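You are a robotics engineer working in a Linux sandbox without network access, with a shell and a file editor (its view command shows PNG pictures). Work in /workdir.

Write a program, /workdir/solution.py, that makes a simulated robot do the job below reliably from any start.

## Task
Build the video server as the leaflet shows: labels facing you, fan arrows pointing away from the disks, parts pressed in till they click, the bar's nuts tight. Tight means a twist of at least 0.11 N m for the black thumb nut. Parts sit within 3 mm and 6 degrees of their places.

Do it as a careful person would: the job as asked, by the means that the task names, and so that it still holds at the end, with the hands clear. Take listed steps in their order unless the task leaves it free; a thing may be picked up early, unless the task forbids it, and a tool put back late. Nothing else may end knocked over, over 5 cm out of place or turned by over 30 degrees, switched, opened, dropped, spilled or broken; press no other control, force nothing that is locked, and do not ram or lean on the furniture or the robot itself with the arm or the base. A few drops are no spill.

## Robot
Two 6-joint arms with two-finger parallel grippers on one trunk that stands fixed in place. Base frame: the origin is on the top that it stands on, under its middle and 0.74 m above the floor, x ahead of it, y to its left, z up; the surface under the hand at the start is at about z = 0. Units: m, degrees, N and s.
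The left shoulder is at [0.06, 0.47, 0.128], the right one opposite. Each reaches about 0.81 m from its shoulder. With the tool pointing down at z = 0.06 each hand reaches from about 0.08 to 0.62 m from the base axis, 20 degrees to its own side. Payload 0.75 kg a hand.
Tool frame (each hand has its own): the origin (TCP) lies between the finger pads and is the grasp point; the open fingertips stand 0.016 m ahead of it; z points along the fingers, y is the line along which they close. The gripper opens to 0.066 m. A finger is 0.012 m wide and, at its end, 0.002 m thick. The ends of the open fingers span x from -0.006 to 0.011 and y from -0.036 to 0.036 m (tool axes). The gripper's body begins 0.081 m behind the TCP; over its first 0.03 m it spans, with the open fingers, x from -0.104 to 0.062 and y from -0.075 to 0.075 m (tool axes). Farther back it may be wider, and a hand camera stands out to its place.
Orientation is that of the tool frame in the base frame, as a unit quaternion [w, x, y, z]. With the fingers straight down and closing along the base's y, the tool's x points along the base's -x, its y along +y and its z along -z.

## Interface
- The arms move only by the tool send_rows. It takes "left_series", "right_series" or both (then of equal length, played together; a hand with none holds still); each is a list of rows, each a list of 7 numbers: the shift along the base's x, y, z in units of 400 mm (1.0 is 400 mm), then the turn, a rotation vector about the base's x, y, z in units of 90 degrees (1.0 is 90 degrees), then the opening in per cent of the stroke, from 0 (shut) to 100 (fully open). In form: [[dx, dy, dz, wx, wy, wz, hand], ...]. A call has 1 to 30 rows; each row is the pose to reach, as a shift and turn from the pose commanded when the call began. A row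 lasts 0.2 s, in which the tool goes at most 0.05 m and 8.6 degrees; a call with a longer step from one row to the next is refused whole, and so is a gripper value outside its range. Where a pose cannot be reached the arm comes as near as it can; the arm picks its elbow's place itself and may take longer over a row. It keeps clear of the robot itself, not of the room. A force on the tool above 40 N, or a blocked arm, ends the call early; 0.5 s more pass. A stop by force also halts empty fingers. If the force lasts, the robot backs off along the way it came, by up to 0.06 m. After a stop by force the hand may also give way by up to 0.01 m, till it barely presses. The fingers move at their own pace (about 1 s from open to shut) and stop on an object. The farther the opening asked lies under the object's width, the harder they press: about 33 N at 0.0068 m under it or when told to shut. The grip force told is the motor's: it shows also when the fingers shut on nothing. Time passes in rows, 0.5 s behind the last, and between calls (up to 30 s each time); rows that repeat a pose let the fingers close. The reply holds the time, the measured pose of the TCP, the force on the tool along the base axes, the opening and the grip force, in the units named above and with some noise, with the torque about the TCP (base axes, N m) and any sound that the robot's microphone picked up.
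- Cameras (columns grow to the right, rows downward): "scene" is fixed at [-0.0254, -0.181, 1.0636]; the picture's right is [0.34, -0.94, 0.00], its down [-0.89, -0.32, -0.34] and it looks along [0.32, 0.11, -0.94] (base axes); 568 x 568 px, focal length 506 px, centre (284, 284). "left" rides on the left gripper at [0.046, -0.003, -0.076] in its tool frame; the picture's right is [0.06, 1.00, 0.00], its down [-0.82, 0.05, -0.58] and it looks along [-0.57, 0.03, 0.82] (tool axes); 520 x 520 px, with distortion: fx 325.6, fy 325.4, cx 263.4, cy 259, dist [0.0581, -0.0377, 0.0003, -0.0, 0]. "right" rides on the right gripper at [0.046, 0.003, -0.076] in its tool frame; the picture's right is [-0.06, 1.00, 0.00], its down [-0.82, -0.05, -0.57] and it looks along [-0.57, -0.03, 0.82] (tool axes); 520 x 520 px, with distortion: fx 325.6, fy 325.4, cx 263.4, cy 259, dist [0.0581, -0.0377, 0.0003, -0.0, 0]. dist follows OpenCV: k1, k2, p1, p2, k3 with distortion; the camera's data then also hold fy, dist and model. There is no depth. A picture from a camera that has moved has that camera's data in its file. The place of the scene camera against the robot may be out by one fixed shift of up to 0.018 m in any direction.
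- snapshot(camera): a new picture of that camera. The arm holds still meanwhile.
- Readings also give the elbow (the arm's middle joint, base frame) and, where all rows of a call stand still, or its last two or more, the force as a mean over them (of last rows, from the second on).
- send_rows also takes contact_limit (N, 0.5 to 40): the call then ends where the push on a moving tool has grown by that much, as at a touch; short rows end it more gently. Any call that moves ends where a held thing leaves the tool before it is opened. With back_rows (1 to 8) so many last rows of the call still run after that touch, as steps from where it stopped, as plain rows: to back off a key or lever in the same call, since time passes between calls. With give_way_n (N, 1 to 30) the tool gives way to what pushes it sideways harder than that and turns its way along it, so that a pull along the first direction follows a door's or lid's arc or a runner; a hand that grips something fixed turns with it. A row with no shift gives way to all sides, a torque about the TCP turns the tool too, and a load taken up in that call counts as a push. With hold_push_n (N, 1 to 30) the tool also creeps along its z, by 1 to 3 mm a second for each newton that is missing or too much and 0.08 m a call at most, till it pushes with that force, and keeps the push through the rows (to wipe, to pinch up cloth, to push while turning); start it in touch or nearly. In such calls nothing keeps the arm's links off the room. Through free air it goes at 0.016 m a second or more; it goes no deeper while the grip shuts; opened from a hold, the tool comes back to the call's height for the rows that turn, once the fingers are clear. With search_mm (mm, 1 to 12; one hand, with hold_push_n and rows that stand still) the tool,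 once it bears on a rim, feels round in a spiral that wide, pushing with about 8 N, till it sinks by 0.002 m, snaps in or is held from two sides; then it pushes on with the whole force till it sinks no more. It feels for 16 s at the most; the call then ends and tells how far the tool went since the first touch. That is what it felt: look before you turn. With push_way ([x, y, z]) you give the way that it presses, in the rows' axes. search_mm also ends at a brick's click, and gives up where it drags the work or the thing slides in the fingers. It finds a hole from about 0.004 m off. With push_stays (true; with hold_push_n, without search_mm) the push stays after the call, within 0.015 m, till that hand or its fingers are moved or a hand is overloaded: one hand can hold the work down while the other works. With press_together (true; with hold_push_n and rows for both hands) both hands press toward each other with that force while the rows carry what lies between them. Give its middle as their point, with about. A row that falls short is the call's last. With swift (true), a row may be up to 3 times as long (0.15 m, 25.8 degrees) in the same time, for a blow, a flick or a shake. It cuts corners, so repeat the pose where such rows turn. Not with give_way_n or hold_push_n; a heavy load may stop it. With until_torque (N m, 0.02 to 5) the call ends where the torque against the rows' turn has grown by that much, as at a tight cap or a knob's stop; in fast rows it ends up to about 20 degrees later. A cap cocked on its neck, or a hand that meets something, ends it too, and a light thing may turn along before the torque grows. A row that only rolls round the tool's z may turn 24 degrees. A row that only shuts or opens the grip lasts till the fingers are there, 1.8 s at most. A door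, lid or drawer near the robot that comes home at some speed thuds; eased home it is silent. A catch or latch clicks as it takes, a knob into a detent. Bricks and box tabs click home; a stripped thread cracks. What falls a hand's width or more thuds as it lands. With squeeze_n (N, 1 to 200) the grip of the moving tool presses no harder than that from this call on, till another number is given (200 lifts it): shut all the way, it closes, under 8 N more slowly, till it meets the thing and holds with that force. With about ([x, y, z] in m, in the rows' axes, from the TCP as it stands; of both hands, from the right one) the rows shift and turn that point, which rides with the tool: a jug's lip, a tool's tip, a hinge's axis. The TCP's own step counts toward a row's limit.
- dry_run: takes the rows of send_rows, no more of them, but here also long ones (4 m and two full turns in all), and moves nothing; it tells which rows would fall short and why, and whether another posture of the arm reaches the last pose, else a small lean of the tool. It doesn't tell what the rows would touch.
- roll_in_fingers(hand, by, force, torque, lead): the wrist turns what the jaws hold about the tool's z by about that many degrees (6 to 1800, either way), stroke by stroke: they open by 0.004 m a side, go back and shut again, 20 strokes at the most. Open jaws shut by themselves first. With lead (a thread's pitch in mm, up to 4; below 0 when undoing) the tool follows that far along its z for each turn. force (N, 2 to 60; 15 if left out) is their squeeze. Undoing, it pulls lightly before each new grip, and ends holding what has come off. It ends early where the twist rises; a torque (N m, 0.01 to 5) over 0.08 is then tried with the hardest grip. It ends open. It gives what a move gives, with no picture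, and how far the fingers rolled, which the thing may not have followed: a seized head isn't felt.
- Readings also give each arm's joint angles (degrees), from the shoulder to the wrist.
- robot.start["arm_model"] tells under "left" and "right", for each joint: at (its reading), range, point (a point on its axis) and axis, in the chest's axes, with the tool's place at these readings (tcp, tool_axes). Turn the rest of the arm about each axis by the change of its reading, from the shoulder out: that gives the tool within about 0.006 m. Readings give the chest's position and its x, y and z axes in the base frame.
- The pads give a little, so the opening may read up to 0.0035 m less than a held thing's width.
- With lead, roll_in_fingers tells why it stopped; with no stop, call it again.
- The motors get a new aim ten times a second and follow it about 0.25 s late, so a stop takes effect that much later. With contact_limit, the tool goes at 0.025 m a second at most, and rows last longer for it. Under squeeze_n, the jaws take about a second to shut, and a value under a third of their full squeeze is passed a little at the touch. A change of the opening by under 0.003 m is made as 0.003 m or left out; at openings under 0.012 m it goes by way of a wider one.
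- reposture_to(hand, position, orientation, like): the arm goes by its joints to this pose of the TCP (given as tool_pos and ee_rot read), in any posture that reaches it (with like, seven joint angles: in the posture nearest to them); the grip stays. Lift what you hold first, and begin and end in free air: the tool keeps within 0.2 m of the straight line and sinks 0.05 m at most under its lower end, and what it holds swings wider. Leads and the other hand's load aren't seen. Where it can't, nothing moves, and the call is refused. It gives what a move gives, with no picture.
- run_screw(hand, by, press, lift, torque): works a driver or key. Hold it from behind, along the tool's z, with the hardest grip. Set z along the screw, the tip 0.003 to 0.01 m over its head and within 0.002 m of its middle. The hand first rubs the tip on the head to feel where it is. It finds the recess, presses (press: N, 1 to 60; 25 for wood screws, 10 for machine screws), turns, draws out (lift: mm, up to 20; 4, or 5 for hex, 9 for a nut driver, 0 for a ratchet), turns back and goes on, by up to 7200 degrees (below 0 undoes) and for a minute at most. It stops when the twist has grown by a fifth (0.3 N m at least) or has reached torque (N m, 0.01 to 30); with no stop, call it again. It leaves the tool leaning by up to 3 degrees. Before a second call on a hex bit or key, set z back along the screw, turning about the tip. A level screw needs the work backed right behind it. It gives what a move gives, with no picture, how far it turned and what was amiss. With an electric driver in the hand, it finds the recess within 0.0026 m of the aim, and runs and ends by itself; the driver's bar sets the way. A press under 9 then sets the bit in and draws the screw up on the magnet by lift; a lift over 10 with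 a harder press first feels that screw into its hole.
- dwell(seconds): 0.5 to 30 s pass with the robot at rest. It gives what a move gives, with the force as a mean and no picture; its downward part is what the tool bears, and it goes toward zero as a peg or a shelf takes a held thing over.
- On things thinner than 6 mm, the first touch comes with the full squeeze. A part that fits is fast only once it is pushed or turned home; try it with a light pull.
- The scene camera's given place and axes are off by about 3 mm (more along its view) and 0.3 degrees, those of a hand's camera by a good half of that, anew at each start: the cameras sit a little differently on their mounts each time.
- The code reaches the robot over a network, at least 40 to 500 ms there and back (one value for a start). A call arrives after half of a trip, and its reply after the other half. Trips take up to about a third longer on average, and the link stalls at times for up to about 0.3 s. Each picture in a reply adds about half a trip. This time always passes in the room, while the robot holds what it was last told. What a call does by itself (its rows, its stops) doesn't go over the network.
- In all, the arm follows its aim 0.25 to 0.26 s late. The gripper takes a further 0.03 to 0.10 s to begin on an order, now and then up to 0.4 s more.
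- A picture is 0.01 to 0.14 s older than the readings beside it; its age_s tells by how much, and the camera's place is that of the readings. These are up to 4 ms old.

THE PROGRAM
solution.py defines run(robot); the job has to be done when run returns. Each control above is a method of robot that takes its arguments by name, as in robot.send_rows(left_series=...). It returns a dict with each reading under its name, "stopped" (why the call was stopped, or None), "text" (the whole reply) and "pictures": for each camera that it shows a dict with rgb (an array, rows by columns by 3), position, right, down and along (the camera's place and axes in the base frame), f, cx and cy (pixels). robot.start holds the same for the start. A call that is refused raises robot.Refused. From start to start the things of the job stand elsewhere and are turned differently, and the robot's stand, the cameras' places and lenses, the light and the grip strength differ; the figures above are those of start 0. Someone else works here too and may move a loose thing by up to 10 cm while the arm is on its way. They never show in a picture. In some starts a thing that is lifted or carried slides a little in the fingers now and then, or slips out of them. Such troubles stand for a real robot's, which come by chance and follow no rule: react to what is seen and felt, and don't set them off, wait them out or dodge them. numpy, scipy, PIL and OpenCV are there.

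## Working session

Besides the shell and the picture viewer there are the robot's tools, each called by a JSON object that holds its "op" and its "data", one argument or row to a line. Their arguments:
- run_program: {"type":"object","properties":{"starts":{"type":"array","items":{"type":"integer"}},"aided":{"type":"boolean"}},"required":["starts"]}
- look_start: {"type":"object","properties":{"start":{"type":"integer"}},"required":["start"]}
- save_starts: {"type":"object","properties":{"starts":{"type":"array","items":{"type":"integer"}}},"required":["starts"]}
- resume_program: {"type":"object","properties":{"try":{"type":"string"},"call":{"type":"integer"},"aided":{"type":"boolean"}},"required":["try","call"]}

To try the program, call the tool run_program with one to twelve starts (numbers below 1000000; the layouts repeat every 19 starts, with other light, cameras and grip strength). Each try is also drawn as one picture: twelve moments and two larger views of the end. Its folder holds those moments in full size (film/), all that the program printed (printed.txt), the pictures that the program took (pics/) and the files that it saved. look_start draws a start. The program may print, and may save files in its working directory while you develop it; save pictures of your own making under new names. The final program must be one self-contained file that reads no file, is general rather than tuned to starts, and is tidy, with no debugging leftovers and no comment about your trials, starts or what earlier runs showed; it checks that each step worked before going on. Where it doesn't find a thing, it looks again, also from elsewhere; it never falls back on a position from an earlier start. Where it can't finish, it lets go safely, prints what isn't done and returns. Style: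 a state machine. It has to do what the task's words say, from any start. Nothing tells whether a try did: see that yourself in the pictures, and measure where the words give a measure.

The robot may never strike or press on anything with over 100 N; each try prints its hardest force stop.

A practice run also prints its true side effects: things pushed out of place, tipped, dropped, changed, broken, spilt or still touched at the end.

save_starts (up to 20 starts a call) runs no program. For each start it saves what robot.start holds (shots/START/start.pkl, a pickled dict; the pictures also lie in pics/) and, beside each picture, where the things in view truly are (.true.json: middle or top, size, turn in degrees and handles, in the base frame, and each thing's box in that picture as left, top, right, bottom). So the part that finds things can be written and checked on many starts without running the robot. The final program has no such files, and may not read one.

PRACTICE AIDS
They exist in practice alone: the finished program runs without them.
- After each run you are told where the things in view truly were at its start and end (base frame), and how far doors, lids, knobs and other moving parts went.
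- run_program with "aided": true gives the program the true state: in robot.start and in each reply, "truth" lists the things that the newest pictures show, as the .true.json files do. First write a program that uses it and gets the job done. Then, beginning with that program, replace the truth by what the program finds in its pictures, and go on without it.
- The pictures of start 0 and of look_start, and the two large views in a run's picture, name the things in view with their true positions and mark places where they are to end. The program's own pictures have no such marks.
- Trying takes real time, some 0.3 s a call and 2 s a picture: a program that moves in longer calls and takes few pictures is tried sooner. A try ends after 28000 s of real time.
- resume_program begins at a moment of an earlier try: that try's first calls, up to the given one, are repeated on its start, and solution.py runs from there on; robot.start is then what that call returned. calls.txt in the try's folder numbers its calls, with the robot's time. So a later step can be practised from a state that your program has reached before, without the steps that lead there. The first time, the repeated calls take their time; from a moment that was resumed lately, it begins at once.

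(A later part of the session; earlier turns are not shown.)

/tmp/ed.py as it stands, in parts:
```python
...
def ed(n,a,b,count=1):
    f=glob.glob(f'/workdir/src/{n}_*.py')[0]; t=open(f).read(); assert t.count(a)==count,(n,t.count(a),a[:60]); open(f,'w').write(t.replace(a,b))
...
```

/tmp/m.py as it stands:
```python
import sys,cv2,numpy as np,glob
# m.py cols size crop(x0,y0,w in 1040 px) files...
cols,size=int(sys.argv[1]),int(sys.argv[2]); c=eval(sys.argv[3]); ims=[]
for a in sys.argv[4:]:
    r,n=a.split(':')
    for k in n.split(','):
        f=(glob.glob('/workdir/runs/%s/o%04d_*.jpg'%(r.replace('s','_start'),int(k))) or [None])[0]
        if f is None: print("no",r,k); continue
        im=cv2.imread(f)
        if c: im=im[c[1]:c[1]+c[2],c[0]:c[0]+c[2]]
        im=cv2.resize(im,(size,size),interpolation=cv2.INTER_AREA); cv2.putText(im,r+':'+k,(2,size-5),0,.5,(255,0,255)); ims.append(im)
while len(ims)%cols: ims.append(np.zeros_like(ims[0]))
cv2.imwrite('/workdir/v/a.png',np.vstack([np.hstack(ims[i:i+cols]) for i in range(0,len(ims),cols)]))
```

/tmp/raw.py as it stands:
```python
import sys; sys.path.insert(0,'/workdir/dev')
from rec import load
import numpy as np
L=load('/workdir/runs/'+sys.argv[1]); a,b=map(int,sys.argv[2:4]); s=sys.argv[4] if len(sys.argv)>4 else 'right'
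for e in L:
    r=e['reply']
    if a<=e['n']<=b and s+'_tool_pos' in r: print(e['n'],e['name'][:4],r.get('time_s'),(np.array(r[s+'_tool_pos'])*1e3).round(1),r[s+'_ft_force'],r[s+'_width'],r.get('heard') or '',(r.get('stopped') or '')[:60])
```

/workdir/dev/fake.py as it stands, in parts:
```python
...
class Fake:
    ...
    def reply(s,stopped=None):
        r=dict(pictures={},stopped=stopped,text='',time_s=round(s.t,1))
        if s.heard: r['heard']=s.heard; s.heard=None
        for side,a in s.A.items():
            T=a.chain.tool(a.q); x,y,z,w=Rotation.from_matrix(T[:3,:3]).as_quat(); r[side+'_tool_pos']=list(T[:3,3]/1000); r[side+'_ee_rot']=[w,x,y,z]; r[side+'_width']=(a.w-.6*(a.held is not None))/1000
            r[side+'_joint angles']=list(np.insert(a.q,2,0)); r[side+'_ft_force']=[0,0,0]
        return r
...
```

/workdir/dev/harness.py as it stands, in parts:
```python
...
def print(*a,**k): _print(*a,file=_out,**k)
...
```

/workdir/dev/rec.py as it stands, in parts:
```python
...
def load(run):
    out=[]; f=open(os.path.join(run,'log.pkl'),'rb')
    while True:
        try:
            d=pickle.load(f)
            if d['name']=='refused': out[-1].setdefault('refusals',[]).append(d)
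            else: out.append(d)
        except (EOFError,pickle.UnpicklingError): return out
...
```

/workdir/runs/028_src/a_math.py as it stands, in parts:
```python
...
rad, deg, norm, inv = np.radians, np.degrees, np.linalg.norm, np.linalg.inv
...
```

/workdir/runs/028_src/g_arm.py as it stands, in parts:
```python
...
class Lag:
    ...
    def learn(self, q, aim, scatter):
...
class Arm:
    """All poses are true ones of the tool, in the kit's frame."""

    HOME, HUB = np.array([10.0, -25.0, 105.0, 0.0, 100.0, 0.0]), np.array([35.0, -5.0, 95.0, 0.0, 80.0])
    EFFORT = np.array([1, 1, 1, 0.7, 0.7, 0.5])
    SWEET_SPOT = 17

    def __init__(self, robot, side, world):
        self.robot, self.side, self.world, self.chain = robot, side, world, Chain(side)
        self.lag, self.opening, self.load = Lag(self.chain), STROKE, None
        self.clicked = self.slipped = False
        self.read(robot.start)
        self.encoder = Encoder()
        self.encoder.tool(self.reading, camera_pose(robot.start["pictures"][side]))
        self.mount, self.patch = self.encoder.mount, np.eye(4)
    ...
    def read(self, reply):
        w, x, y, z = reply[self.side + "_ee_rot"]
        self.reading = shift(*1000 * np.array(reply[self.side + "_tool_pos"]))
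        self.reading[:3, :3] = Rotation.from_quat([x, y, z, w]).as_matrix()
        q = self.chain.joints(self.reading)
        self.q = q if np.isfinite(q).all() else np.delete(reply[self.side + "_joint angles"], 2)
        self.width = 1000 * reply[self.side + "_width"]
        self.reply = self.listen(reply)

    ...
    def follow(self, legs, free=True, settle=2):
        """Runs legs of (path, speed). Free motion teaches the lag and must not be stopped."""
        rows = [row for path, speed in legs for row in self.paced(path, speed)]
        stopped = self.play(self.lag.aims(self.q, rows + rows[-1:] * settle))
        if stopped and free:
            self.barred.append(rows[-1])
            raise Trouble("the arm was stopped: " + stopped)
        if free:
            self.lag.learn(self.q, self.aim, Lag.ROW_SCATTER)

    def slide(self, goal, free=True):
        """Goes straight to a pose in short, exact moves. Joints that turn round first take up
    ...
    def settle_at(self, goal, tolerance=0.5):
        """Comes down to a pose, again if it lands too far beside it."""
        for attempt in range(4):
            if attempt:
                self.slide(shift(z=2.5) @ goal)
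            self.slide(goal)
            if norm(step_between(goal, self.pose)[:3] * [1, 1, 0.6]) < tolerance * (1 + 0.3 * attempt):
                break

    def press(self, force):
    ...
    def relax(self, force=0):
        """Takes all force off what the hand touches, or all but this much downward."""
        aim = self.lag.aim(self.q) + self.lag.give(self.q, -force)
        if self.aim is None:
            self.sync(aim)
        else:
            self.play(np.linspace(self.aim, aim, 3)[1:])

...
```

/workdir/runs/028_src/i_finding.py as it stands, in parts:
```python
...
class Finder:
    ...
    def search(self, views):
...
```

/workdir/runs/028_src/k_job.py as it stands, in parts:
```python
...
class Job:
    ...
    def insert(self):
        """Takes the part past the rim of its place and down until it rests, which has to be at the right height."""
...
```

```bash
cd /workdir; python /tmp/raw.py 028_start94 157 166 right; python /tmp/raw.py 028_start94 171 177 right; python /tmp/raw.py 028_start94 63 68 right;  python /tmp/raw.py 028_start94 182 193 right; ls runs/028_start94/film; python /tmp/m.py 3 520 None 028s94:156,166,170
```

```text
157 send 239.2 [ 230.7 -408.4   70.3] [6.4, 0.2, -0.2] 0.017  
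158 repo 240.1 [ 230.8 -408.2   68.4] [0.5, 0.2, 6.2] 0.017  
159 repo 241.1 [ 231.2 -409.3   45.5] [1.5, -0.8, 5.2] 0.017  
160 repo 242.1 [ 232.9 -410.7   22.5] [-6.8, -5.7, 32.4] 0.0183  
161 repo 242.9 [ 232.6 -410.5   23. ] [5.3, -3.5, 10.7] 0.0174  
162 repo 243.8 [ 232.6 -410.6   22.7] [-2.7, -4.2, 25.0] 0.0178  
163 repo 244.7 [ 232.7 -410.7   22.4] [-12.7, -6.9, 37.0] 0.0181  
164 repo 245.5 [ 232.6 -410.6   23. ] [-0.8, -1.8, 6.5] 0.0176  stopped (right hand): the force on the tool passed its limit
165 repo 246.4 [ 232.6 -410.5   22.9] [-4.6, -2.1, 14.0] 0.0176  
166 send 247.6 [ 230.1 -409.3   34.7] [1.5, -0.1, -8.5] 0.017  
171 send 257.7 [ 223.4 -408.    66.2] [3.6, -0.5, 2.3] 0.017  
172 repo 258.7 [ 223.6 -408.9   41.4] [1.3, -0.6, 5.5] 0.017  
173 repo 259.7 [ 225.1 -410.4   23. ] [-8.9, -6.0, 38.2] 0.0178  
174 repo 260.5 [ 225.1 -410.4   22.9] [-8.3, -4.6, 33.5] 0.0178  
175 repo 261.7 [ 225.  -410.3   23.4] [2.3, -1.9, 4.6] 0.0174  stopped (right hand): the force on the tool passed its limit
176 repo 262.5 [ 225.1 -410.4   23.4] [-1.9, -0.9, 12.2] 0.0174  
177 send 263.9 [ 222.7 -410.9   34.8] [0.1, -0.9, -8.7] 0.017  
63 send 98.9 [ 226.1 -418.9   67.1] [6.3, -1.4, -0.8] 0.029  
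64 repo 99.7 [ 226.1 -418.6   66.1] [0.7, -0.4, 5.4] 0.029  
65 repo 100.7 [ 226.7 -419.4   42.1] [1.6, 0.0, 5.9] 0.029  
66 send 101.7 [ 227.8 -419.8   20.2] [1.5, -0.5, 7.3] 0.029  
67 repo 102.6 [ 227.8 -419.7   20. ] [-6.4, 0.6, 4.6] 0.029  
68 send 103.9 [ 227.6 -419.7   34.3] [-1.2, -0.4, -8.7] 0.029  
182 send 274.2 [ 224.2 -403.4   64.7] [-5.5, -2.9, -2.2] 0.017  
183 repo 275.1 [ 223.9 -403.7   62. ] [0.3, -0.3, 5.6] 0.017  
184 repo 276.1 [ 223.3 -403.7   40.5] [1.0, -0.2, 7.3] 0.017  
185 repo 277.0 [ 224.7 -404.5   19.8] [-1.3, -1.5, 19.5] 0.017  
186 repo 277.9 [ 224.4 -404.6   19.8] [6.8, -0.9, 0.8] 0.0168  
187 repo 278.8 [ 224.5 -404.6   19.5] [-3.0, -3.8, 17.7] 0.0168  
188 repo 279.7 [ 224.6 -404.6   19.3] [-12.8, -8.5, 25.5] 0.0168  
189 repo 280.6 [ 224.6 -404.6   19.6] [-2.5, -5.2, 5.0] 0.0166  
190 repo 281.4 [ 224.5 -404.6   19.4] [-6.6, -7.4, 28.4] 0.0166  
191 repo 282.3 [ 224.6 -404.6   19.6] [-4.4, -6.9, 1.6] 0.0166  
192 repo 283.2 [ 224.5 -404.5   19.4] [-4.9, -7.8, 27.4] 0.0166  
193 send 284.4 [ 224.7 -403.5   17.6] [-1.5, -5.7, 18.6] 0.0113  
00_0s.png
01_36s.png
02_84s.png
03_142s.png
04_201s.png
05_291s.png
06_405s.png
07_562s.png
08_733s.png
09_907s.png
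10_1065s.png
11_1234s.png
no 028s94 166
```

View /workdir/runs/028_start94/film.png

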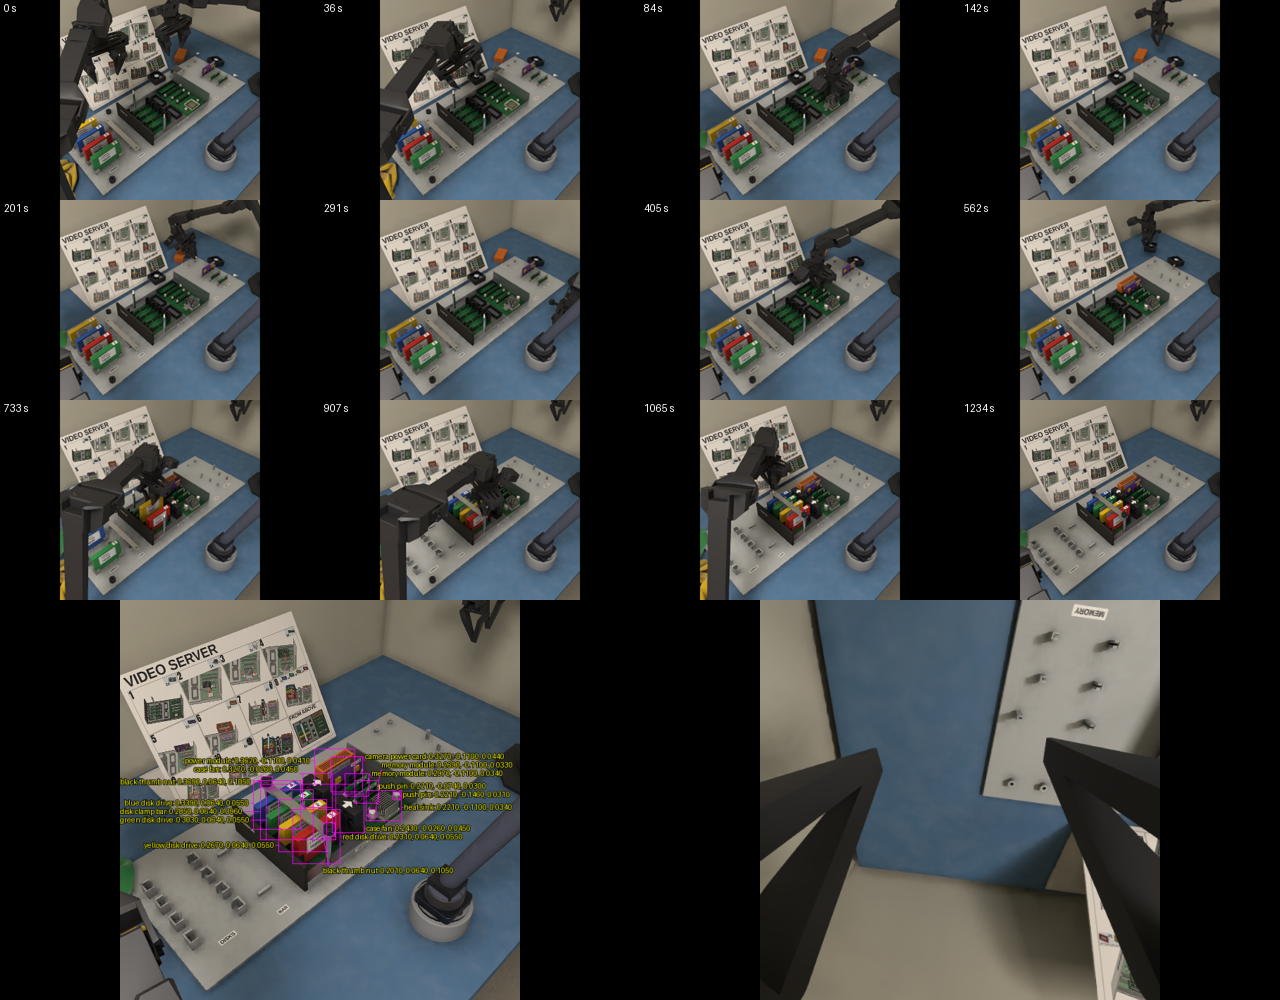

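```bash
cd /workdir; python /tmp/m.py 3 520 None 028s94:156,170,181; cat src/h_kinds.py | sed -n 1,190p
```

```text
# ----------------------------------------------------------------------------
# The sorts of part: how they rest, are gripped and go in
# ----------------------------------------------------------------------------

SAME = (np.eye(4),)
HALF_TURNS = (np.eye(4), rz(180))
BRICK_TURNS = (np.eye(4), rz(180), rx(180), ry(180))
SQUARE_TURNS = tuple(flip @ ry(angle) for flip in HALF_TURNS for angle in range(0, 360, 90))
ROUND_TURNS = tuple(rz(angle) for angle in range(0, 360, 15))
FACES = (Z, -Z, X, -X, Y, -Y)

Hold = collections.namedtuple("Hold", "axis width point outward span aside depth cost", defaults=(Z, 30, 3.0, 6.0, 0))
Hold.__doc__ = """Grips that close along an axis, from within span of the outward direction. The point
lies that far aside of the tool's axis and that deep between the fingers."""
Fitting = collections.namedtuple("Fitting", "entry end force lean")
Fitting.__doc__ = """Heights over the seat at which a part meets the rim and rests unpressed, the force
that clicks it in, and how far the hand may lean meanwhile."""


def upright(up):
    """The least turn that brings this direction of a part to the top."""
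    return rx(180) if up[2] < -0.999 else turn(unit(np.cross(up, Z)) * deg(np.arccos(min(up[2], 1))))


class Kind:
    """Turns that are alike leave a part as it is; twins differ only by its marks. Ups are
    its sides that can be on top as it rests."""

    def __init__(self, name, shape, colour, holds, fitting, ups=(Z,), alike=SAME, twins=SAME, racks=(),
                 weight=0.3, least_share=0.38):
        self.name, self.shape, self.colour, self.fitting = name, shape, colour, fitting
        self.least_share = least_share
        self.ups, self.alike, self.twins = ups, np.array(alike), np.array(twins)
        self.racks, self.weight = racks, weight
        self.skin = skin([solid for solid in shape.solids if solid not in shape.marks], 5)
        self.size = shape.high - shape.low
        self.small = self.size.max() < 30
        self.tops = np.array([same[:3, :3] @ up for same in alike for up in ups or [Z]])
        grips = []
        for hold in holds:
            for axis in (hold.axis, -hold.axis):
                frame = shift(*hold.point)
                frame[:3, :3] = np.c_[np.cross(hold.outward, axis), axis, -hold.outward]
                for angle in np.arange(-hold.span, hold.span + 1, 5 if hold.span < 50 else 7.5):
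                    grips.append((frame @ ry(angle) @ shift(-hold.aside, 0, hold.depth - TIP[2]), hold.width, hold.cost))
        self.grips, self.widths, self.grip_costs = map(np.array, zip(*grips))

    def outlines(self):
        """Attitudes at rest that differ in outline."""
        kept, same = [], np.array([a @ b for a in self.alike for b in self.twins])
        for attitude in (yaw @ upright(up) for up in self.ups for yaw in ROUND_TURNS):
            if not kept or np.abs(np.array(kept)[:, None] - attitude @ same).max((2, 3)).min() > 0.05:
                kept.append(attitude)
        return kept


def disk_kind(name):
    return Kind(name + " disk", DISKS[name], DISK_COLOURS[name], [Hold(X, 15, (0, 0, 30))], Fitting(32.3, 2.1, 32, 25),
                (), twins=HALF_TURNS, racks=[shift(*rack, 46.3) for rack in DISK_RACKS], weight=2.0)


HEAT_SINK = Kind("heat sink", SINK, (95, 92, 88), [Hold(X, 40, (0, 0, 6))], Fitting(4.4, 0, 0, 20),
                 alike=HALF_TURNS, weight=0.8, least_share=0.55)
PUSH_PIN = Kind("push pin", PIN, WHITE,
                [Hold(Y, 13, (0, 0, 5.5), Z, 180, 3.8, 2.6), Hold(Y, 13, (0, 0, 2.5), X, 10, 3.8, 2.6, cost=1),
                 Hold(Z, 21, (0, 0, 0), X, 15, 3.8, 4), Hold(Z, 12, (5.6, 0, 4.5), X, 0, 3.8, 2.6, cost=8)],
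                Fitting(9, 4, 18, 55), (X, -Z), ROUND_TURNS,
                racks=[shift(*stand, STAND_TOP + 1.5) for stand in PIN_STANDS], weight=0, least_share=0.72)
MEMORY_MODULE = Kind("memory module", MEMORY, LEAF, [Hold(X, 4, (0, 0, 5))], Fitting(17.1, 5.8, 18, 20),
                     (), twins=HALF_TURNS, racks=[shift(*rack, 23) for rack in MEMORY_RACKS], weight=0.1)
POWER_CARD = Kind("camera power card", CARD, PURPLE, [Hold(X, 1.6, (0, 0, 12))], Fitting(17.1, 6.2, 20, 20),
                  (), twins=HALF_TURNS, racks=[shift(*CARD_RACK, 34)])
POWER_MODULE = Kind("power module", POWER, ORANGE,
                    [Hold(X, 26, 10 * side * Z, side * Z, 90) for side in (1, -1)]
                    + [Hold(Z, 46, 4 * face + out * end, unit(face + end), 60, cost=cost)
                       for face in (X, -X) for end in (Y, -Y) for out, cost in ((8, 0), (33, 3))],
                    Fitting(10.1, 5.6, 18, 50), FACES, twins=BRICK_TURNS, weight=1.2, least_share=0.6)
CASE_FAN = Kind("case fan", FAN, BLACK,
                [Hold(Y, 25, 18 * side, side, 45) for side in FACES[:4]]
                + [Hold(np.cross(Y, side), 60, 4 * face + 12 * side, unit(face + side), 52.5, cost=0.5)
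                   for face in (Y, -Y) for side in FACES[:4]],
                Fitting(15.1, 0.9, 22, 50), FACES, twins=SQUARE_TURNS, weight=0.5, least_share=0.55)
CLAMP_BAR = Kind("disk clamp bar", BAR, (170, 170, 160), [Hold(Y, 18, (0, 0, 4), span=20)], Fitting(14.1, 0, 0, 20),
                 alike=BRICK_TURNS, racks=[shift(*BAR_RACK, 20)])
THUMB_NUT = Kind("thumb nut", NUT, BLACK, [Hold(Y, 19.5, (0, 0, 4.5), span=45, aside=0.5)], Fitting(8.4, 4.6, 0, 1),
                 (Z, X), [flip @ yaw for flip in (np.eye(4), rx(180)) for yaw in ROUND_TURNS],
                 weight=0, least_share=0.72)

# The leaflet's steps: each part and its seat in the chassis.
STEPS = [(HEAT_SINK, shift(CPU_X, PCB_Y, 34.7)),
         *((PUSH_PIN, shift(CPU_X, PCB_Y + side * PIN_SPAN, 29.8)) for side in (-1, 1)),
         *((MEMORY_MODULE, shift(x, PCB_Y, PCB + 15)) for x in MEMORY_XS),
         (POWER_CARD, shift(CARD_X, PCB_Y, PCB + 26)),
         (POWER_MODULE, shift(POWER_X, PCB_Y, PCB + 23)),
         *((CASE_FAN, shift(x, FAN_Y, FLOOR + 30)) for x in FAN_XS[::-1]),
         *((disk_kind(name), shift(x, DISK_Y, PCB + 38)) for name, x in zip(DISK_COLOURS, DISK_XS)),
         (CLAMP_BAR, shift(0, DISK_Y, POST_TOP + 3)),
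         *((THUMB_NUT, shift(side * STUD_X, DISK_Y, 105.3)) for side in (-1, 1))]


class Part(Body):
    """A part that has been found. Its carrier is the tray if it is in a rack, and the
    chassis if it is in its seat. The evidence speaks for each of its twin poses. The mishaps
    are the arms, and the poses meant for their hands, with which it has given trouble."""

    def __init__(self, kind, pose, carrier=None):
        super().__init__(kind.shape, pose)
        self.kind, self.carrier, self.in_hand, self.built = kind, carrier, None, False
        self.share, self.evidence, self.mishaps = 0.0, np.zeros(len(kind.twins)), []

    @property
    def failures(self):
        return len(self.mishaps)

    def likely_poses(self):
        return self.pose @ self.kind.twins[self.evidence > self.evidence.max() - 8]


# ----------------------------------------------------------------------------
# What is known to be on the table
# ----------------------------------------------------------------------------

class World:
    """The kit, its surroundings and the parts found so far, in the kit's frame."""

    def __init__(self):
        self.chassis, self.tray, self.table = (Body(shape, np.eye(4)) for shape in (CHASSIS, TRAY, TABLE_TOP))
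        self.kit = [self.chassis, self.tray]
        self.leaflet, self.walls = Body(LEAFLET, LEAFLET_PLACE), Body(WALLS, WALLS_PLACE)
        self.stand = Body(STAND, shift(-310, 5, 0))
        self.unsurveyed, self.clutter = [Body(UNSURVEYED, np.eye(4))], None
        self.parts, self.reliefs = [], {}

    def fixtures(self):
        return [self.chassis, self.tray, self.table, self.leaflet, self.walls, self.stand]

    def bodies(self):
        return self.fixtures() + self.parts

    def loose(self, kind):
        return [part for part in self.parts if part.kind is kind and not part.built]

    def move(self, carrier, pose):
        motion = pose @ inv(carrier.pose)
        for body in [carrier, *(part for part in self.parts if part.carrier is carrier)]:
            body.pose = motion @ body.pose

    def relief(self, *without, cloths=True):
        loose = [body for body in self.parts + self.unsurveyed if body not in without]
        return self.kept_relief(loose, self.kept_relief(self.fixtures(), self.clutter if cloths else None))

    def kept_relief(self, bodies, ground=None):
        key = ground, *((body.shape, body.pose.tobytes()) for body in bodies)
        self.reliefs[key] = self.reliefs.pop(key, None) or Relief(bodies, ground)
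        if len(self.reliefs) > 5:
            del self.reliefs[next(iter(self.reliefs))]
        return self.reliefs[key]

    def beyond_tray(self, points):
        x, y, _ = np.moveaxis(apply(inv(self.tray.pose), points), -1, 0)
        return np.max([BOARD_X[0] - x, x - BOARD_X[1], BOARD_Y[0] - y, y - BOARD_Y[1]], 0)

    def floor(self, points):
        """The height of the table or the tray under some points."""
        return BOARD_TOP * (self.beyond_tray(points) < 0)

    def settled(self, kind, pose, view):
        """The pose in which a part rests near this one: flat, or leaning on the tray's edge. A small
        part is put on the tray or beside it, so that it keeps its place in the view."""
        up = kind.tops[(kind.tops @ pose[2, :3]).argmax()]
        flat = placed(upright(pose[:3, :3] @ up) @ pose, pose[:3, 3] * [1, 1, 0])
        points = apply(flat, kind.skin)
        lowest = points[:, 2].min()
        if kind.small:
            eye, way = view.pose[:3, 3], pose[:3, 3] - view.pose[:3, 3]
            places = eye + np.outer(np.array([BOARD_TOP, 0]) - lowest - eye[2], way / way[2])
            misfits = np.maximum(self.beyond_tray(places) * [1, -1] + [0, 6.5], 0)
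            return placed(flat, places[(misfits + 0.1 * norm(places - pose[:3, 3], axis=1)).argmin()])
        sole = points[points[:, 2] < lowest + 0.1]
        floor = self.floor(sole)
        if np.ptp(floor) == 0:
            return shift(z=floor[0] - lowest) @ flat
        slopes = np.stack(np.meshgrid(*[np.linspace(-0.36, 0.36, 37)] * 2), -1).reshape(-1, 2)
        heights = (floor - slopes @ (sole[:, :2] - flat[:2, 3]).T).max(1)
        best = (heights + 0.1 * norm(slopes, axis=1)).argmin()
        tilt = inv(upright(unit(np.r_[-slopes[best], 1])))
        return placed(tilt @ flat, flat[:3, 3] + Z * (heights[best] - lowest / tilt[2, 2]))
```

View /workdir/v/a.png

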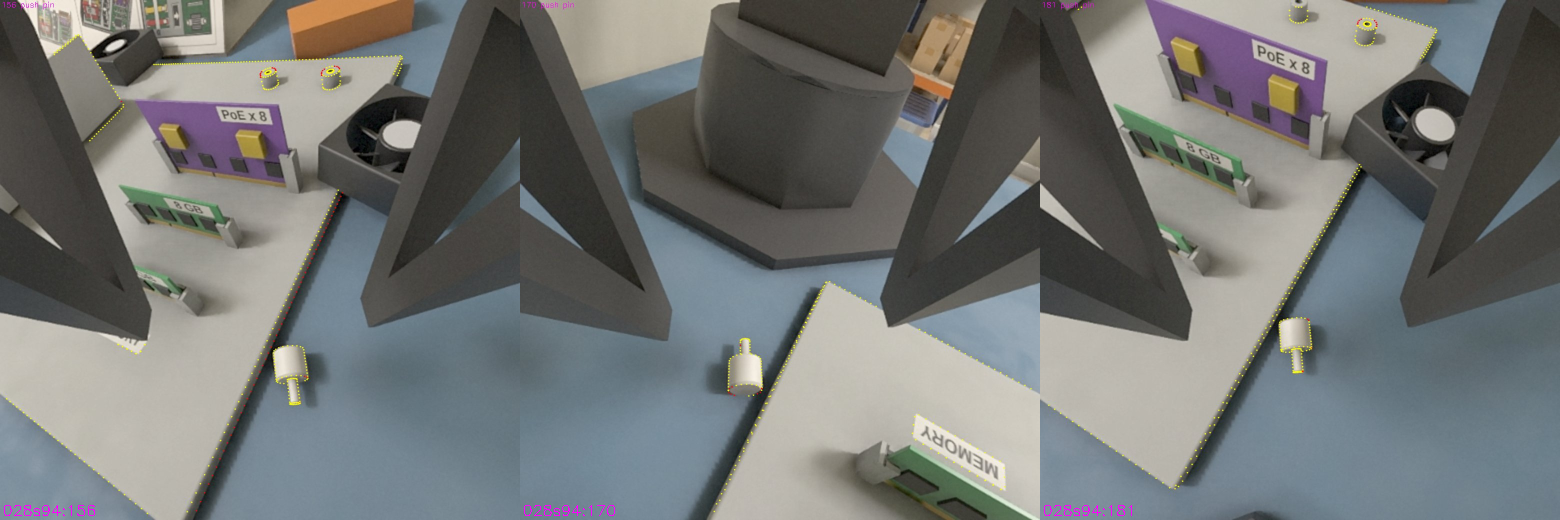

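```bash
cd /workdir; cat /tmp/raw.py; cat > /tmp/fz.py <<'E'
import sys,glob,re,numpy as np
sys.path.insert(0,'/workdir/dev')
from rec import load
out=[]
for d in sorted(glob.glob('/workdir/runs/02[038]_start*')):
    L=load(d) if False else None
    try: L=load(d)
    except Exception as e: print(d,e); continue
    last=0
    for line in open(d+'/out.txt',errors='ignore'):
        w=line.split()
        if len(w)>5 and w[0].isdigit() and w[2]=='cpu':
            n=int(w[0]); m=re.search(r' ([lr]) (\w+)',line)
            if m and m.group(2) in('grasp','regrip'):
                side={'l':'left','r':'right'}[m.group(1)]
                for k in range(last+1,n+1):
                    e=L[k]
                    if 'repo' in str(e[0]):
                        r=e[-1]
                        if isinstance(r,dict): out.append((d[-12:],k,m.group(2),r[side+'_ft_force'][2],np.hypot(r[side+'_tool_pos'][0]-.06,abs(r[side+'_tool_pos'][1])-.47)))
            last=n
F=np.array([o[3] for o in out]); print(len(F),np.percentile(F,[1,10,50,90,97,99]))
for o in out:
    if o[3]>12: print(o[0],o[1],o[2],o[3],round(o[4],2))
E
python /tmp/fz.py 2>&1 | head -120
```

```text
import sys; sys.path.insert(0,'/workdir/dev')
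from rec import load
import numpy as np
L=load('/workdir/runs/'+sys.argv[1]); a,b=map(int,sys.argv[2:4]); s=sys.argv[4] if len(sys.argv)>4 else 'right'
for e in L:
    r=e['reply']
    if a<=e['n']<=b and s+'_tool_pos' in r: print(e['n'],e['name'][:4],r.get('time_s'),(np.array(r[s+'_tool_pos'])*1e3).round(1),r[s+'_ft_force'],r[s+'_width'],r.get('heard') or '',(r.get('stopped') or '')[:60])
Traceback (most recent call last):
  File "/tmp/fz.py", line 18, in <module>
    if 'repo' in str(e[0]):
                     ~^^^
KeyError: 0
```

```bash
cd /workdir; sed -i "s/try: L=load(d)/try: L={e['n']:e for e in load(d)}/; s/e=L\[k\]/e=L.get(k,{'name':''})/; s/str(e\[0\])/e['name']/; s/r=e\[-1\]/r=e['reply']/; s/if isinstance(r,dict):/if side+'_ft_force' in r:/" /tmp/fz.py; python /tmp/fz.py 2>&1 | head -120
```

```text
1909 [-8.2   -5.3    4.     5.5   10.852 14.884]
/020_start68 158 grasp 12.2 0.36
/020_start68 160 grasp 12.5 0.36
/020_start68 162 grasp 14.9 0.36
/020_start68 164 grasp 15.0 0.36
/020_start70 87 grasp 12.3 0.35
/020_start73 64 grasp 14.2 0.18
/020_start73 83 grasp 12.9 0.32
/020_start73 156 grasp 12.6 0.32
/020_start73 158 grasp 15.3 0.32
/020_start73 160 grasp 13.0 0.32
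/020_start74 83 grasp 12.8 0.36
/020_start74 85 grasp 14.4 0.36
/020_start74 87 grasp 14.7 0.36
/020_start75 144 grasp 31.8 0.18
/020_start75 145 grasp 17.1 0.18
/020_start75 146 grasp 30.0 0.18
/020_start75 148 grasp 26.0 0.18
/020_start75 149 grasp 32.9 0.18
/020_start75 174 grasp 13.8 0.33
/020_start75 195 grasp 13.3 0.33
/020_start75 197 grasp 15.1 0.33
/023_start74 78 grasp 14.0 0.32
/023_start74 80 grasp 13.3 0.32
/023_start81 84 grasp 12.8 0.32
028_start100 84 grasp 13.3 0.32
028_start100 157 grasp 15.8 0.44
028_start100 160 grasp 13.2 0.44
028_start100 162 grasp 14.0 0.44
/028_start94 112 grasp 12.6 0.36
/028_start94 160 grasp 32.4 0.18
/028_start94 162 grasp 25.0 0.18
/028_start94 163 grasp 37.0 0.18
/028_start94 173 grasp 38.2 0.18
/028_start94 174 grasp 33.5 0.18
/028_start94 185 grasp 19.5 0.18
/028_start94 187 grasp 17.7 0.18
/028_start94 188 grasp 25.5 0.18
/028_start94 190 grasp 28.4 0.18
/028_start94 192 grasp 27.4 0.18
```

```bash
cd /workdir; cat > /tmp/e1.py <<'E'
exec(open('/tmp/ed.py').read())
ed('g','''        self.width = 1000 * reply[self.side + "_width"]
''','''        self.width, self.upthrust = 1000 * reply[self.side + "_width"], reply[self.side + "_ft_force"][2]
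''')
ed('g','''            if free:
                self.lag.learn(self.q, self.aim, Lag.EXACT_SCATTER)
''','''            if free and self.upthrust < self.TOUCH:
                self.lag.learn(self.q, self.aim, Lag.EXACT_SCATTER)
''')
ed('g','''        """Comes down to a pose, again if it lands too far beside it."""''','''        """Comes down to a pose, again if it lands too far beside it, unless something is in the way."""''')
ed('g','''            self.slide(goal)
            if norm(step_between''','''            self.slide(goal)
            if self.upthrust > self.BLOCK:
                return self.relax(2)
            if norm(step_between''')
ed('g','''    SWEET_SPOT = 17
''','''    SWEET_SPOT, TOUCH, BLOCK = 17, 12, 18
''')
E
python /tmp/e1.py; cat src/a_math.py src/b_solids.py; sed -n 1,139p src/c_models.py
```

```text
import collections
import contextlib
import copy
import functools
import os

os.environ.setdefault("OPENBLAS_NUM_THREADS", "1")

import cv2
import numpy as np
from scipy.sparse.csgraph import dijkstra
from scipy.spatial.transform import Rotation

cv2.setNumThreads(1)


# ----------------------------------------------------------------------------
# Poses: 4 x 4 matrices, lengths in mm, angles in degrees
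# ----------------------------------------------------------------------------

rad, deg, norm, inv = np.radians, np.degrees, np.linalg.norm, np.linalg.inv
X, Y, Z = np.eye(3)


def shift(x=0.0, y=0.0, z=0.0):
    pose = np.eye(4)
    pose[:3, 3] = x, y, z
    return pose


def turn(vector):
    pose = np.eye(4)
    pose[:3, :3] = cv2.Rodrigues(rad(np.asarray(vector, float)))[0]
    return pose


def rx(angle):
    return turn(angle * X)


def ry(angle):
    return turn(angle * Y)


def rz(angle):
    return turn(angle * Z)


def turn_of(pose):
    return deg(Rotation.from_matrix(pose[:3, :3]).as_rotvec())


def yaw_of(vector):
    return deg(np.arctan2(vector[1], vector[0]))


def wrap(angle, period=360):
    return (angle + period / 2) % period - period / 2


def unit(vector):
    return vector / np.maximum(norm(vector, axis=-1, keepdims=True), 1e-9)


def apply(pose, points):
    return np.asarray(points, float) @ pose[:3, :3].T + pose[:3, 3]


def placed(pose, point):
    """The pose with its origin put at the point."""
    pose = pose.copy()
    pose[:3, 3] = point
    return pose


def nudged(pose, step):
    """The pose shifted and turned about its own origin, in the outer axes."""
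    return placed(turn(step[3:]) @ pose, pose[:3, 3] + step[:3])


def step_between(a, b):
    """The step with which nudged(a, step) is b."""
    return np.r_[b[:3, 3] - a[:3, 3], turn_of(b @ inv(a))]


def gap_between(a, b):
    step = step_between(a, b)
    return norm(step[:3]), norm(step[3:])


def spread(*sigmas):
    return np.diag(np.square(np.array(sigmas, float)))


# ----------------------------------------------------------------------------
# Shapes made of convex solids
# ----------------------------------------------------------------------------

class Solid:
    """A convex solid between two matching polygons."""

    def __init__(self, low, high, colour, smooth=False):
        n = len(low)
        self.corners = np.vstack([low, high]).astype(float)
        self.colour = np.array(colour, float)
        faces = [(i, (i + 1) % n, n + (i + 1) % n, n + i) for i in range(n)]
        faces += [range(n), range(n, 2 * n)]
        middle = self.corners.mean(0)
        planes = []
        for face in faces:
            points = self.corners[list(face)]
            normal = unit(np.cross(points, np.roll(points, -1, 0)).sum(0))
            normal *= np.sign(normal @ (points.mean(0) - middle))
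            planes.append(np.r_[normal, normal @ points.mean(0)])
        self.planes = np.array(planes)
        self.edges = []
        for i in range(n):
            j = (i + 1) % n
            self.edges += [(i, j, i, n, False), (n + i, n + j, i, n + 1, False),
                           (j, n + j, i, j, smooth)]

    def outward(self):
        """Where a thin solid faces, away from the origin."""
        return np.eye(3)[np.ptp(self.corners, axis=0).argmin()] * np.sign(self.corners.mean(0))


def prism(outline, span, colour, axis=2, smooth=False):
    """An outline in the two other axes, drawn out along the given axis."""
    low, high = (np.insert(np.array(outline, float), axis, end, 1) for end in span)
    return Solid(low, high, colour, smooth)


def box(xs, ys, zs, colour):
    outline = [(xs[0], ys[0]), (xs[1], ys[0]), (xs[1], ys[1]), (xs[0], ys[1])]
    return prism(outline, zs, colour)


def rod(centre, diameter, span, colour, axis=2):
    angles = np.linspace(0, 2 * np.pi, 20, endpoint=False)
    outline = np.c_[np.cos(angles), np.sin(angles)] * diameter * 0.504 + centre
    return prism(outline, span, colour, axis, smooth=True)


def around(centre, size):
    return centre - size / 2, centre + size / 2


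def walls(xs, ys, zs, thickness, colour):
    """Four walls with these outer bounds."""
    inner = xs[0] + thickness, xs[1] - thickness
    return [box((xs[0], inner[0]), ys, zs, colour), box((inner[1], xs[1]), ys, zs, colour),
            box(inner, (ys[0], ys[0] + thickness), zs, colour),
            box(inner, (ys[1] - thickness, ys[1]), zs, colour)]


class Shape:
    """Solids, with points sampled along their edges. Those in plain only hide others.
    Marks are thin solids that tell the sides of a part apart, the most telling one first."""

    def __init__(self, solids, spacing=2.0, plain=(), marks=()):
        solids, self.marks = [*marks, *solids], marks
        self.solids = solids + list(plain)
        self.corners = np.vstack([s.corners for s in self.solids])
        self.starts = np.cumsum([0] + [len(s.corners) for s in self.solids[:-1]])
        self.low, self.high = self.corners.min(0), self.corners.max(0)
        rows = [np.zeros((0, 14))]
        for k, solid in enumerate(solids):
            for i, j, f, g, smooth in solid.edges:
                a, b = solid.corners[[i, j]]
                if norm(b - a) < 0.5:
                    continue
                n = max(1, int(norm(b - a) / spacing))
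                points = a + np.outer((np.arange(n) + 0.5) / n, b - a)
                rest = np.r_[unit(b - a), solid.planes[f, :3], solid.planes[g, :3], smooth, k]
                rows.append(np.c_[points, np.tile(rest, (n, 1))])
        rows = np.vstack(rows)
        self.points, self.tangents = rows[:, :3], rows[:, 3:6]
        self.sides, self.smooth = rows[:, 6:12].reshape(-1, 2, 3), rows[:, 12] > 0
        self.outward = np.array([mark.outward() for mark in marks] + [np.zeros(3)] * len(solids))
        self.outward = self.outward[rows[:, 13].astype(int)]


class Body:
    """A shape at a pose."""

    def __init__(self, shape, pose):
        self.shape, self.pose = shape, pose


# ----------------------------------------------------------------------------
# The kit. Its frame lies on the table under the middle of the chassis, x away
# from the robot and y toward the disks. A part's frame lies in its middle, with
# the kit's axes when the part is built in.
# ----------------------------------------------------------------------------

TABLE, BOARD, STEEL, WHITE = (58, 80, 100), (132, 130, 122), (128, 128, 126), (190, 185, 172)
BLACK, SOOT, GREEN, ORANGE = (34, 32, 33), (12, 12, 12), (26, 76, 36), (170, 80, 28)
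LEAF, GOLD = (40, 110, 55), (110, 85, 30)
PURPLE, METAL, HOLDER = (90, 45, 125), (158, 155, 146), (125, 124, 120)
DISK_COLOURS = {"red": (150, 38, 36), "yellow": (185, 140, 22), "green": (40, 125, 58), "blue": (32, 68, 135)}
UNKNOWN = (np.nan,) * 3

BOARD_X, BOARD_Y, BOARD_TOP, FLOOR, PCB = (-130, 170), (-380, 380), 8.0, 15.8, 17.7
MAINBOARD, BACKPLANE = ((-96, 95), (-146, -34)), ((-72, 72), (30, 138))
PCB_Y, CPU_X, PIN_SPAN, FIN_PITCH = -90.0, -64.2, 36.0, 4.33
MEMORY_XS, CARD_X, POWER_X = (-16.0, 12.0), 42.0, 78.0
FAN_XS, FAN_Y = (-42.0, 42.0), -6.0
DISK_XS, DISK_Y = (-54.0, -18.0, 18.0, 54.0), 84.0
STUD_X, POST_TOP, STUD_TOP = 84.1, 93.6, 107.7
PIN_STANDS, STAND_TOP = ((135.3, -290.3), (135.3, -340.3)), 17.7
MEMORY_RACKS, CARD_RACK, BAR_RACK = ((-55, -305), (-13, -305)), (32, -310), (10, 205)
DISK_RACKS = ((-50, 305), (-5, 305), (40, 305), (85, 305))


def channels(x, y, length, width, depth, zs, wall, colour):
    """Two facing U's that take the ends of a flat part; the length is over their backs."""
    solids = []
    for end in (-1, 1):
        back = y + end * length / 2
        solids.append(box(around(x, width), sorted((back, back - end * wall)), zs, colour))
        solids += [box(around(x + side * (width - wall) / 2, wall),
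                       sorted((back - end * wall, back - end * depth)), zs, colour) for side in (-1, 1)]
    return solids


def chassis_shape():
    solids = [box((-100.5, 100.5), (148.4, 155.2), (BOARD_TOP, 78.1), BLACK),
              box((-100, 100), (-151, -148), (BOARD_TOP, 68.3), (105, 110, 105)),
              box(*MAINBOARD, (FLOOR, PCB), GREEN), box(*BACKPLANE, (FLOOR, PCB), GREEN),
              box(around(CPU_X, 27.8), around(PCB_Y, 27.8), (PCB, 20.9), (150, 135, 112))]
    solids += walls(around(CPU_X, 44.8), around(PCB_Y, 44.8), (PCB, 25.3), 1.5, WHITE)
    plain = [box((-100, 100), (-150, 150), (BOARD_TOP, FLOOR), STEEL)]
    for side in (-1, 1):
        socket, stud = (CPU_X, PCB_Y + side * PIN_SPAN), (side * STUD_X, DISK_Y)
        solids += [rod(socket, 9.5, (PCB, 25.6), WHITE), rod(socket, 4.1, (25.6, 25.65), SOOT),
                   rod(stud, 4.9, (POST_TOP, STUD_TOP), (160, 145, 110)),
                   rod(stud, 10.4, (POST_TOP - 0.1, POST_TOP), METAL),
                   box(around(side * 98.4, 2), (-148, 150), (BOARD_TOP, 27.9), STEEL)]
        plain.append(rod(stud, 8.9, (FLOOR, POST_TOP - 0.1), (90, 110, 95)))
    for x, length in (*((x, 68) for x in MEMORY_XS), (CARD_X, 92)):
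        solids.append(box(around(x, 8.1), around(PCB_Y, length), (PCB, 24), BLACK))
        solids += channels(x, PCB_Y, length + 5.8, 7.3, 6, (PCB, 34.8), 2, WHITE)
    solids += walls(around(POWER_X, 32.5), around(PCB_Y, 97.5), (PCB, 27.8), 3, BLACK)
    for x in FAN_XS:
        solids += walls(around(x, 65.9), around(FAN_Y, 30.8), (FLOOR, 30.9), 2.6, BLACK)
    for x in DISK_XS:
        solids += [box(around(x, 10.5), (DISK_Y - 39, DISK_Y - 6), (PCB, 23), BLACK),
                   box(around(x, 9.5), (DISK_Y + 0.4, DISK_Y + 40), (PCB, 22.6), BLACK)]
        solids += channels(x, DISK_Y, 106, 20.7, 12.8, (PCB, 56), 2.6, BLACK)
    return Shape(solids, 3.0, plain)


def tray_shape():
    """The board that the kit lies on, with its racks."""
    solids = [box(BOARD_X, BOARD_Y, (0, BOARD_TOP), BOARD)]
    for x, y, length in ((-100.2, -205, 27.4), (-100.2, 205, 22.3), (-80.2, -305.2, 37.6), (-80.2, 305.1, 32.4)):
        solids.append(box(around(x, 10.6), around(y, length), (BOARD_TOP, 8.1), (175, 172, 160)))
    for stand in PIN_STANDS:
        solids += [rod(stand, 12.4, (BOARD_TOP, STAND_TOP), HOLDER),
                   rod(stand, 4.6, (STAND_TOP, STAND_TOP + 0.05), (60, 60, 58))]
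    plain = [box(around(BAR_RACK[0] + side * 60, 5), around(BAR_RACK[1], 26), (BOARD_TOP, 17), HOLDER)
             for side in (-1, 1)]
    for rack in MEMORY_RACKS:
        plain += channels(*rack, 74, 7, 6, (BOARD_TOP, 25), 2, HOLDER)
    plain += channels(*CARD_RACK, 98, 7, 6, (BOARD_TOP, 28), 2, HOLDER)
    for rack in DISK_RACKS:
        plain += channels(*rack, 106, 21, 12, (BOARD_TOP, 30), 2.5, HOLDER)
    return Shape(solids, 3.0, plain)


def disk_shape(colour):
    return Shape([box((-7.5, 7.5), (-50, 50), (-32, 38), colour)], plain=[box((-2, 2), (4, 38), (-38, -32), BLACK)],
                 marks=[box((-7.55, -7.5), (-31, 31), (-7.7, 32.2), (170, 168, 165)),
                        box((-5.7, 5.7), (-44, -27.8), (38, 38.05), WHITE)])


def memory_shape():
    solids = [box((-0.8, 0.8), (-34, 34), (-11, 15), LEAF),
              *(box((-0.8, 0.8), around(y, 0.02), (-15, 15), (130, 140, 120)) for y in (-34, 34))]
    contacts = box((-0.8, 0.8), (-33.9, 33.9), (-15, -11), GOLD)
    chips = [box((-2, 2), around(y * 15.5, 9.8), (-4.1, 5.1), BLACK) for y in (-1.5, -0.5, 0.5, 1.5)]
    return Shape(solids, 1.5, [contacts, *chips], [box((-0.85, -0.8), (-29.5, 0.6), (5.3, 14.2), WHITE)])


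def card_shape():
    solids = [box((-0.8, 0.8), (-46, 46), (-21, 26), PURPLE), box((-0.8, 0.8), (-46, 46), (-26, -21), GOLD)]
    solids += [box((-5, 5), around(side * 27, 13.8), (-1.2, 11.2), (165, 130, 40)) for side in (-1, 1)]
    chips = [box((-2, 2), around(y * 23.8, 10), (-15.7, -6.6), BLACK) for y in (-1.5, -0.5, 0.5, 1.5)]
    return Shape(solids, 1.5, chips, [box((-0.85, -0.8), (-42, -15), (15, 24), WHITE)])


def power_shape():
    slats = [box((-9, 9), around(y, 2), (23, 23.05), BLACK) for y in range(-38, 39, 4)]
    return Shape([box((-13, 13), (-46, 46), (-23, 23), ORANGE)], plain=[slat for slat in slats if slat not in slats[2::4]],
                 marks=[*slats[2::4], box((-13.05, -13), (-33, 33), (-2, 18.4), WHITE)])


def fan_shape():
    return Shape([box((-30, 30), (-12.5, 12.5), (-30, 30), (42, 40, 40)),
                  rod((0, 0), 55, (-12.55, 12.55), (19, 19, 19), axis=1)], 1.5,
                 marks=[prism([(-12, -0.2), (0, -11.2), (12, -0.2)], (30, 30.05), WHITE),
                        box((-4.5, 4.5), (-0.2, 10), (30, 30.05), WHITE),
                        rod((0, 0), 21.8, (-12.6, -12.5), (185, 185, 182), axis=1)])


def sink_shape():
    base, lug = -8.0, -6.5
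    solids = [box((-20, 20), (-20, 20), (-14, base), METAL)]
    solids += [box(around((k - 4.5) * FIN_PITCH, 1.3), (-20, 20), (base, 14), (175, 172, 165)) for k in range(10)]
    for side in (-1, 1):
        solids += [box((-9.3, 9.3), sorted((side * 20, side * 43)), (lug - 3, lug), METAL),
                   rod((0, side * PIN_SPAN), 4.2, (lug, lug + 0.05), (45, 42, 38))]
    return Shape(solids, 1.5, [box((-19, 19), (-18.5, 18.5), (base, 6), (65, 62, 58))])


def bar_shape():
    solids = [box((-93, 93), (-9, 9), (-3, 3), (170, 170, 160))]
    solids += [rod((side * STUD_X, 0), 5.9, (3, 3.05), (70, 70, 66)) for side in (-1, 1)]
    return Shape(solids)


CHASSIS, TRAY = chassis_shape(), tray_shape()
TABLE_TOP = Shape([], plain=[box((-420, 420), (-700, 700), (-20, 0), TABLE)])
DISKS = {name: disk_shape(colour) for name, colour in DISK_COLOURS.items()}
MEMORY, CARD, POWER, FAN, SINK, BAR = (
    memory_shape(), card_shape(), power_shape(), fan_shape(), sink_shape(), bar_shape())
PIN = Shape([rod((0, 0), 13, (-1.5, 10.5), WHITE), rod((0, 0), 4, (-10.5, -1.5), WHITE)], 1.2)
NUT = Shape([rod((0, 0), 19.7, (-6, 6), (42, 40, 40)), rod((0, 0), 5.5, (-6.05, 6.05), SOOT)])
```

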